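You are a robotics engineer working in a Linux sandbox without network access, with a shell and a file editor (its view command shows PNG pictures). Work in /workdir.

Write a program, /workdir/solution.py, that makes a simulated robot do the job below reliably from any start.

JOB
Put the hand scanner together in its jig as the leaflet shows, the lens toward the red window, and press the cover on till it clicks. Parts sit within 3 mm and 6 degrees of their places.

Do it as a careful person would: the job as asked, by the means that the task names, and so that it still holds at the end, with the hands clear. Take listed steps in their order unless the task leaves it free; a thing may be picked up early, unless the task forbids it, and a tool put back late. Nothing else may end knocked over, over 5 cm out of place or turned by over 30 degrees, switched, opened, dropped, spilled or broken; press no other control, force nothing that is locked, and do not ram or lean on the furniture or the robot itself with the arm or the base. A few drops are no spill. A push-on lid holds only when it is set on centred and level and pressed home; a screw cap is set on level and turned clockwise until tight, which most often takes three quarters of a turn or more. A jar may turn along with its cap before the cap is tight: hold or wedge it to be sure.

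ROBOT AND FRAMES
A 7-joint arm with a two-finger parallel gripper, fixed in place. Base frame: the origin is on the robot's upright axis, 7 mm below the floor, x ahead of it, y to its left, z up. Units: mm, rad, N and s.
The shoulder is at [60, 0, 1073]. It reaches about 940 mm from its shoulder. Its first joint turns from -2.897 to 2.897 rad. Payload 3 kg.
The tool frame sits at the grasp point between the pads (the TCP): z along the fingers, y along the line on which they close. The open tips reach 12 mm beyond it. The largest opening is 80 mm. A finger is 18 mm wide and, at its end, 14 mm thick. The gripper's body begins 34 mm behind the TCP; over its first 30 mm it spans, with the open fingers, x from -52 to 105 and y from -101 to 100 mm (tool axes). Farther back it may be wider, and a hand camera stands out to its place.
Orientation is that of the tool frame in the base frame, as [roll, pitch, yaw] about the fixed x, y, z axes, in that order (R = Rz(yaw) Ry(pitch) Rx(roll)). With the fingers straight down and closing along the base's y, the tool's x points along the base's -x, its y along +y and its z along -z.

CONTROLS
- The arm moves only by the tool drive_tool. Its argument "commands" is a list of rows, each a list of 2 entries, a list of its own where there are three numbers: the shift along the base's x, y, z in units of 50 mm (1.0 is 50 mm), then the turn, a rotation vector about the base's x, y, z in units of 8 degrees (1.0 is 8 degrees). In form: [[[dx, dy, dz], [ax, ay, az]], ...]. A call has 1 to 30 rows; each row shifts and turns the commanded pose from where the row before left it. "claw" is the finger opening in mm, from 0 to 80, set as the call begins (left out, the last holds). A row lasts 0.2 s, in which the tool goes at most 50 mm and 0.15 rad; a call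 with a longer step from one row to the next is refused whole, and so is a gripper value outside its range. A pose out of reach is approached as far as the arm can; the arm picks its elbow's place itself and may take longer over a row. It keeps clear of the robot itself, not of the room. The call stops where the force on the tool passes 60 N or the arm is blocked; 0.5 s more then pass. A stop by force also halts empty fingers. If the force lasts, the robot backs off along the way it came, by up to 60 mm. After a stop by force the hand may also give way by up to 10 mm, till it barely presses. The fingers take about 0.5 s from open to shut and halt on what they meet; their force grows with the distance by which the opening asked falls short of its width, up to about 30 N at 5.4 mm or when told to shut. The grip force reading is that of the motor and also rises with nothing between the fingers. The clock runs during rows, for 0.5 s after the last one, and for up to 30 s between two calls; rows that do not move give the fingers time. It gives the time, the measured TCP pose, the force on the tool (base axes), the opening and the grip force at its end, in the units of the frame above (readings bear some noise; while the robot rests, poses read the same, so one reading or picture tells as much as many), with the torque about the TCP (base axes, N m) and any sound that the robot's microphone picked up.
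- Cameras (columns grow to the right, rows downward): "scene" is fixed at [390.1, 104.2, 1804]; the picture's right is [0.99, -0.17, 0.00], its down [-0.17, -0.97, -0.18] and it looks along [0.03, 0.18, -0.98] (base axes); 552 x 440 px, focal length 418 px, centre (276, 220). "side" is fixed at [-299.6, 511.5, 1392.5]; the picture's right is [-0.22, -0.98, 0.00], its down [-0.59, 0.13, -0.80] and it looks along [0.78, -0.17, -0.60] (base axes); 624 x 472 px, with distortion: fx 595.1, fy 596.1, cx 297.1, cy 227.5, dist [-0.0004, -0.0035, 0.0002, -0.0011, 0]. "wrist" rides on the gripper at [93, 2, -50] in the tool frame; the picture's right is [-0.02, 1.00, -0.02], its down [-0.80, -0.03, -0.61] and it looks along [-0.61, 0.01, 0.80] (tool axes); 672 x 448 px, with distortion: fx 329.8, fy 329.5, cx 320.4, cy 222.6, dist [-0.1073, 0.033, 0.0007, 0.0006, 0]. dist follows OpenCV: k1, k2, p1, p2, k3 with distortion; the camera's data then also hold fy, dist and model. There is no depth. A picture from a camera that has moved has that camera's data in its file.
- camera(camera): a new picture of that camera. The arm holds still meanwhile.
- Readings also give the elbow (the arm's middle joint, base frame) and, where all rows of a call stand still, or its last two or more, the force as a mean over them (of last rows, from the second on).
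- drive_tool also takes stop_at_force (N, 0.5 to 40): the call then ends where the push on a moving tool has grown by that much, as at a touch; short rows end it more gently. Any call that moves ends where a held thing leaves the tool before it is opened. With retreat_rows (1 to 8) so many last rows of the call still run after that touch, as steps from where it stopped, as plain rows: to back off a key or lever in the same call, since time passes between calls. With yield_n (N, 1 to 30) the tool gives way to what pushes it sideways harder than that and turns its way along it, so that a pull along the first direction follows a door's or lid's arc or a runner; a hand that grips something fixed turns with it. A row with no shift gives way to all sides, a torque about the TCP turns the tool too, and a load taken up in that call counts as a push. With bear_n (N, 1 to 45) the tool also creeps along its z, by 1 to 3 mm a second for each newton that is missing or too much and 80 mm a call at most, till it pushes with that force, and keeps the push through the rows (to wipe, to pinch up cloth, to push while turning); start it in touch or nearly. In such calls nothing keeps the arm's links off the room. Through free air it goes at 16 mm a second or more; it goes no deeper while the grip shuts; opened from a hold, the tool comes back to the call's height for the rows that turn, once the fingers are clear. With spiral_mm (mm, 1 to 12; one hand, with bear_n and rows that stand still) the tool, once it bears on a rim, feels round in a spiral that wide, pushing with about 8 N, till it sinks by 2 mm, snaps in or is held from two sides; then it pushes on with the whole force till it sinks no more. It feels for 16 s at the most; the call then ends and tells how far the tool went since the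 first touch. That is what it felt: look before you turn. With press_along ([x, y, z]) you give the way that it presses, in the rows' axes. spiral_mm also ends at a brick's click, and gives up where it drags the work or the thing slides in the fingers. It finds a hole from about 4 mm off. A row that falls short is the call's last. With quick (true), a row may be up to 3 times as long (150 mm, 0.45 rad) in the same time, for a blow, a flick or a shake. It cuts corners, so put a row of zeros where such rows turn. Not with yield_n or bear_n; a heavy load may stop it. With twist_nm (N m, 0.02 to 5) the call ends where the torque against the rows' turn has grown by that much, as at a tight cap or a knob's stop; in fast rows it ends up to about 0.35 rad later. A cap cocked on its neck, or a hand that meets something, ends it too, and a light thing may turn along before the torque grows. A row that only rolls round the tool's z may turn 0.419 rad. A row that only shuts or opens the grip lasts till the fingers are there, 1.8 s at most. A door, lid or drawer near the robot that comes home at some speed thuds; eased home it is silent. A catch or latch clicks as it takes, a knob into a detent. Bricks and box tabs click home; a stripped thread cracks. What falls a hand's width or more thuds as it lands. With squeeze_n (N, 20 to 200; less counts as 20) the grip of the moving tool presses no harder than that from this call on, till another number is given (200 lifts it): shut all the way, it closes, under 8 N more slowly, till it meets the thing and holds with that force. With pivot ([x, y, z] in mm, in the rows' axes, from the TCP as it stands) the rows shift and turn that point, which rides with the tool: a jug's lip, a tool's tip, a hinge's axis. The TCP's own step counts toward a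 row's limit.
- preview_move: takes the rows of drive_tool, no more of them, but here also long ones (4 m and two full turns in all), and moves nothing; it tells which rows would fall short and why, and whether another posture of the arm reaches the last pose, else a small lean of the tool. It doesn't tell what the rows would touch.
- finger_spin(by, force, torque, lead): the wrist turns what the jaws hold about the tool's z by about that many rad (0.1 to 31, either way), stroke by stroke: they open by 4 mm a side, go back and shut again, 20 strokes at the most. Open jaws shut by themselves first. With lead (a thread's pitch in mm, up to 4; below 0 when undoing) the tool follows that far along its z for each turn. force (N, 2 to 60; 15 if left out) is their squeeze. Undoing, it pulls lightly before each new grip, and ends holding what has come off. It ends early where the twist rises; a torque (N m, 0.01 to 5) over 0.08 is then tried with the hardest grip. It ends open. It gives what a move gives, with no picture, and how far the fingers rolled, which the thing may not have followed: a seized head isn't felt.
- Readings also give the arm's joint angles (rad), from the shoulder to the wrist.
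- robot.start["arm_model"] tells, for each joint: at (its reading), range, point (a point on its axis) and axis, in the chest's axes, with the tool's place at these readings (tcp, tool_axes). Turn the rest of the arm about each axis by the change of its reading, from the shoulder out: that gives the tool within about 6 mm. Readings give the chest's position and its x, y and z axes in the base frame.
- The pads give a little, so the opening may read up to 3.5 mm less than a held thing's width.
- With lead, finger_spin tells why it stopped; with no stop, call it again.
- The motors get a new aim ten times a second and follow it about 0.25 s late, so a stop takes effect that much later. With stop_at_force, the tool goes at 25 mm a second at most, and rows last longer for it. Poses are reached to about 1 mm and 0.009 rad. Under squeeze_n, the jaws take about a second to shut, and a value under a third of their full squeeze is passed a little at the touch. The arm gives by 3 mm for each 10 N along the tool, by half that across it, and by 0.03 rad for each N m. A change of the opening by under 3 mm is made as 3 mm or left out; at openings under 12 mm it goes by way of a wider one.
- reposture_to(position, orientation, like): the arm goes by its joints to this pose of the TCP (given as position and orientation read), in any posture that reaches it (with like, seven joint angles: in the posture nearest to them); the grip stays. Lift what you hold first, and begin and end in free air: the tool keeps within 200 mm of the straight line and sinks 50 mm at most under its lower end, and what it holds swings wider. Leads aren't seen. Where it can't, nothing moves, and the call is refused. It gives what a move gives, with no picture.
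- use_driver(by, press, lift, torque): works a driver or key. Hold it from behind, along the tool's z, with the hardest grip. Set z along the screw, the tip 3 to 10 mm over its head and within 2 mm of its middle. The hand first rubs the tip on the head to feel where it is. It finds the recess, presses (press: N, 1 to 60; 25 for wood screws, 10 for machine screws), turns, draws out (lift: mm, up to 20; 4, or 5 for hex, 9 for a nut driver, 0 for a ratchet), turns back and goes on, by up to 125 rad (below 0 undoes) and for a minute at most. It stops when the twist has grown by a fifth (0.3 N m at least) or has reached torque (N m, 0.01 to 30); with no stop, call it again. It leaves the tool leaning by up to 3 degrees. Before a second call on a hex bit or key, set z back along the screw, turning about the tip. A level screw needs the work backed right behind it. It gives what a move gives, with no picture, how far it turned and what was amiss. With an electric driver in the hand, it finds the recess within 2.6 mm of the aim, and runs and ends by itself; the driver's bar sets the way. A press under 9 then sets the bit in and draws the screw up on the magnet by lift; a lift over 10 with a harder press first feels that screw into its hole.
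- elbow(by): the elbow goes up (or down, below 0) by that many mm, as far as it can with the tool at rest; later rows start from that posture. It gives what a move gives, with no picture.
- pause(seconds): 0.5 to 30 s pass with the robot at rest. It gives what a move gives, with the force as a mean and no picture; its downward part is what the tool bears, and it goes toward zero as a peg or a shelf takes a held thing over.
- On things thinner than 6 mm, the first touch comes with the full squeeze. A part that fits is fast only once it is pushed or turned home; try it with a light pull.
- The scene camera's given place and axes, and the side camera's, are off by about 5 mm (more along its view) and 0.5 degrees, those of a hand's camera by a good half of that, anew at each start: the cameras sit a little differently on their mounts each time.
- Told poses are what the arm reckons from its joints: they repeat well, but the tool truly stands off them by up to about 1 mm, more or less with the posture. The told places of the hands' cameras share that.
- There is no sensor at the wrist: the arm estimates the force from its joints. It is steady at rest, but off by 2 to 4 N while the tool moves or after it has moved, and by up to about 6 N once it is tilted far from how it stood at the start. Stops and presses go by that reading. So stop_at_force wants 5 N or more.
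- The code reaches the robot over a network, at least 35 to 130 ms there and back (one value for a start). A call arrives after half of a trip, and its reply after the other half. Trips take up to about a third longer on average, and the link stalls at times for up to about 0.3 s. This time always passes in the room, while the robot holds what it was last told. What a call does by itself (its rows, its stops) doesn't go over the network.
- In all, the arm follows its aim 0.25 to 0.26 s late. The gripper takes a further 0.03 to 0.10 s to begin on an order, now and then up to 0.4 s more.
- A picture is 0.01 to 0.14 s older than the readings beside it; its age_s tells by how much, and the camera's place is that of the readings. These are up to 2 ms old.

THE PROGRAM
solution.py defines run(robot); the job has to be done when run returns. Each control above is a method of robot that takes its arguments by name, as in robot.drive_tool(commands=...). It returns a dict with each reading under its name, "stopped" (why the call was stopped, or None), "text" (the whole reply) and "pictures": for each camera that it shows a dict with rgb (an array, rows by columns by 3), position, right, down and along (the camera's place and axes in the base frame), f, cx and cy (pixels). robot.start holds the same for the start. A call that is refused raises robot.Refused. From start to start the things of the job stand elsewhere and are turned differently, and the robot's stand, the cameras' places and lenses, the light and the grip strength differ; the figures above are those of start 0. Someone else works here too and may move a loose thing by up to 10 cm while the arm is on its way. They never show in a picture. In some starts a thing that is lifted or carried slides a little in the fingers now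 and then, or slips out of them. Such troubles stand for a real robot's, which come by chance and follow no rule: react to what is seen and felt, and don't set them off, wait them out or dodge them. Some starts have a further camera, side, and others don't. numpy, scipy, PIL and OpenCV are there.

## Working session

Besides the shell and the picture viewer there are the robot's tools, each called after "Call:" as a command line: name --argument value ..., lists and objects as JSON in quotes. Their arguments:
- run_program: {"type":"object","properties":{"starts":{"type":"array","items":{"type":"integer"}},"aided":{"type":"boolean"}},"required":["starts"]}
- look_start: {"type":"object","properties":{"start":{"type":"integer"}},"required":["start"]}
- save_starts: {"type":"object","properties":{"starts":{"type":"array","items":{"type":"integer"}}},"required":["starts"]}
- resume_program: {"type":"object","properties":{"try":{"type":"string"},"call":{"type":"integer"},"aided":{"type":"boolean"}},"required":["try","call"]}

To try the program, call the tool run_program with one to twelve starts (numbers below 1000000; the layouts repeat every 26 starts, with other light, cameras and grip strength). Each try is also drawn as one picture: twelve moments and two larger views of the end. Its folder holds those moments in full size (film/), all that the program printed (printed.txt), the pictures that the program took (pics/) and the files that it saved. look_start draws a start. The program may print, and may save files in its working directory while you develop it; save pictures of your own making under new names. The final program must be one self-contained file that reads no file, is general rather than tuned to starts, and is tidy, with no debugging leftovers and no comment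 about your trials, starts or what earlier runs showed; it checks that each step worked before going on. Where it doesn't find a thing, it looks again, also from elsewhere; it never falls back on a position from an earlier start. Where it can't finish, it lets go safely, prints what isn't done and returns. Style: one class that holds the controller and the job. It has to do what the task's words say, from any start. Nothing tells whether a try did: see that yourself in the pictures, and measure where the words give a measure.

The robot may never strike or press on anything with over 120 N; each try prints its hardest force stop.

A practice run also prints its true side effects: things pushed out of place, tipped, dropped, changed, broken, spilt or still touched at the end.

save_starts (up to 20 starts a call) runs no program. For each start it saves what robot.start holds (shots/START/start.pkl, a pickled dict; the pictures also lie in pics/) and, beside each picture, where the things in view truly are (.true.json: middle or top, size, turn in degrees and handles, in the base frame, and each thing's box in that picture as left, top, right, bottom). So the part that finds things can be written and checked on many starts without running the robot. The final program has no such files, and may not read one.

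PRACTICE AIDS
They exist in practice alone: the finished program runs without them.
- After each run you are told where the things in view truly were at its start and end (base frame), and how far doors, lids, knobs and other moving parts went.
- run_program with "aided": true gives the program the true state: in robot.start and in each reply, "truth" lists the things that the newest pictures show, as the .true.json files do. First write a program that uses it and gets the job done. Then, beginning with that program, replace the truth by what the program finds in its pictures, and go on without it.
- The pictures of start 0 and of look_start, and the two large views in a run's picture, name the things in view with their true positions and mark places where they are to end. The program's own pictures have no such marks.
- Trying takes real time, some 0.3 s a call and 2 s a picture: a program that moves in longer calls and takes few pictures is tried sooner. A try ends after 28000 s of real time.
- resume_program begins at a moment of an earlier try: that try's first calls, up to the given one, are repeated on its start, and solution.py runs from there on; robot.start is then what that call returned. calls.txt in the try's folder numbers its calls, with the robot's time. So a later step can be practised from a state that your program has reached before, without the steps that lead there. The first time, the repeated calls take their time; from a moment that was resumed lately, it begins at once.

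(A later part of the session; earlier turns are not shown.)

View /workdir/dev/sheet145.png

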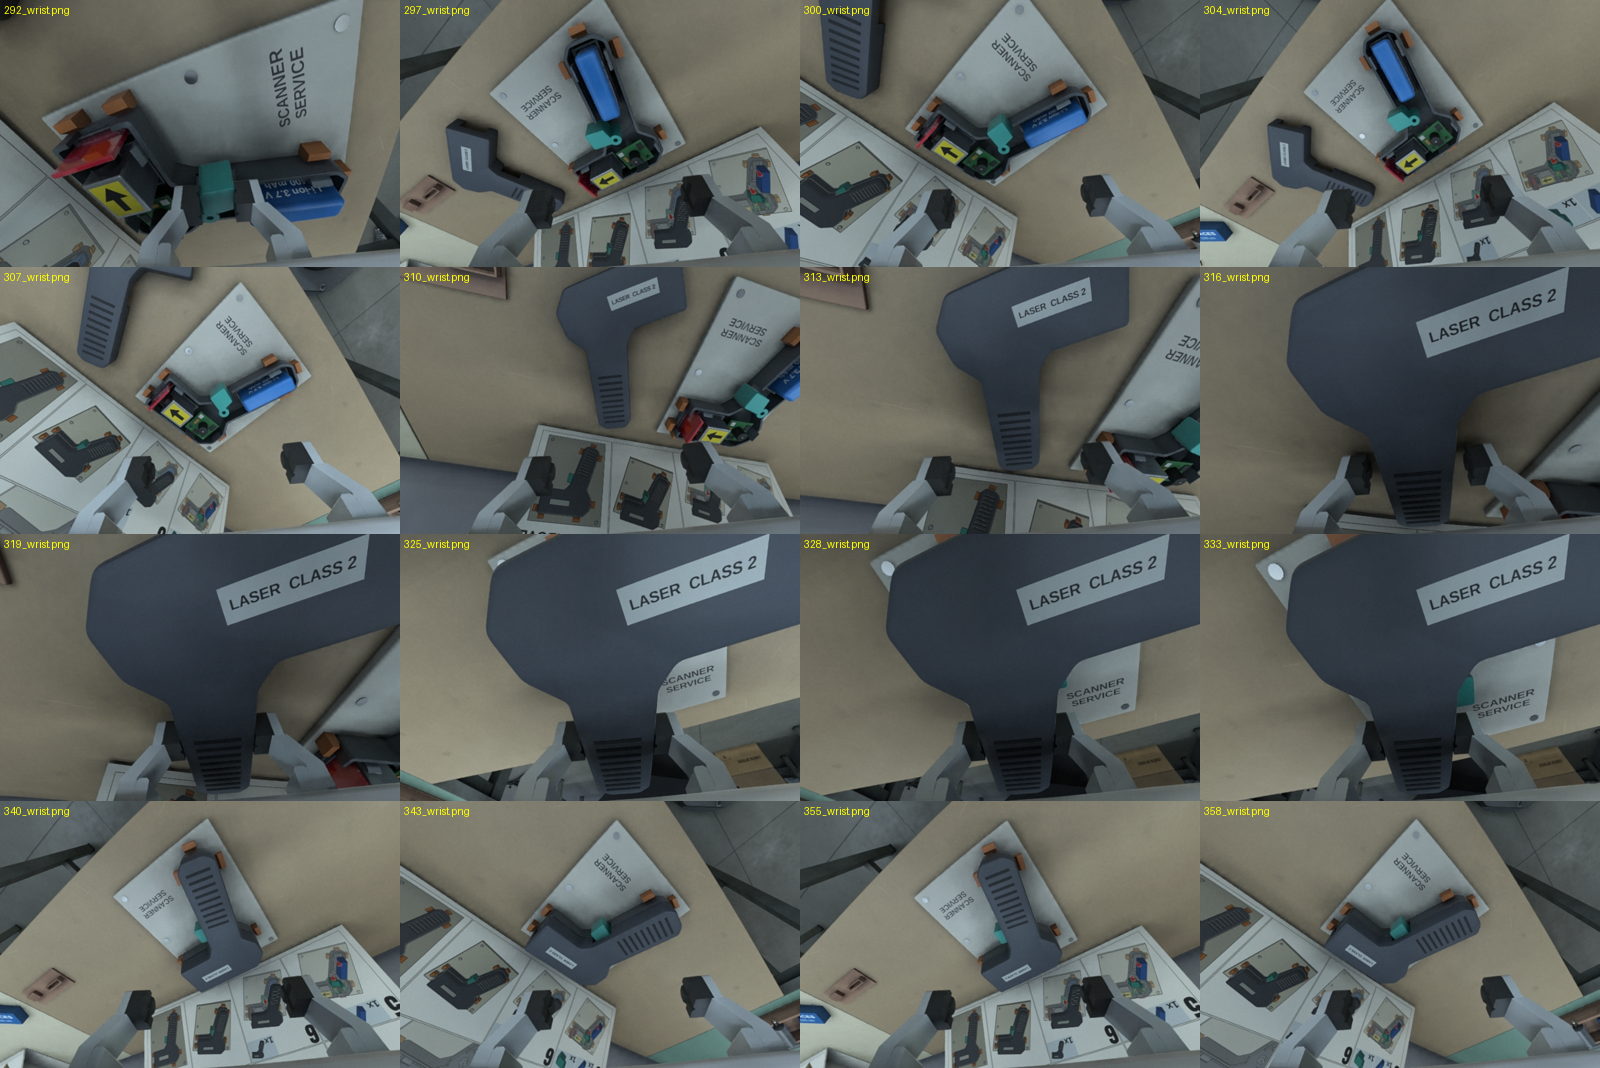

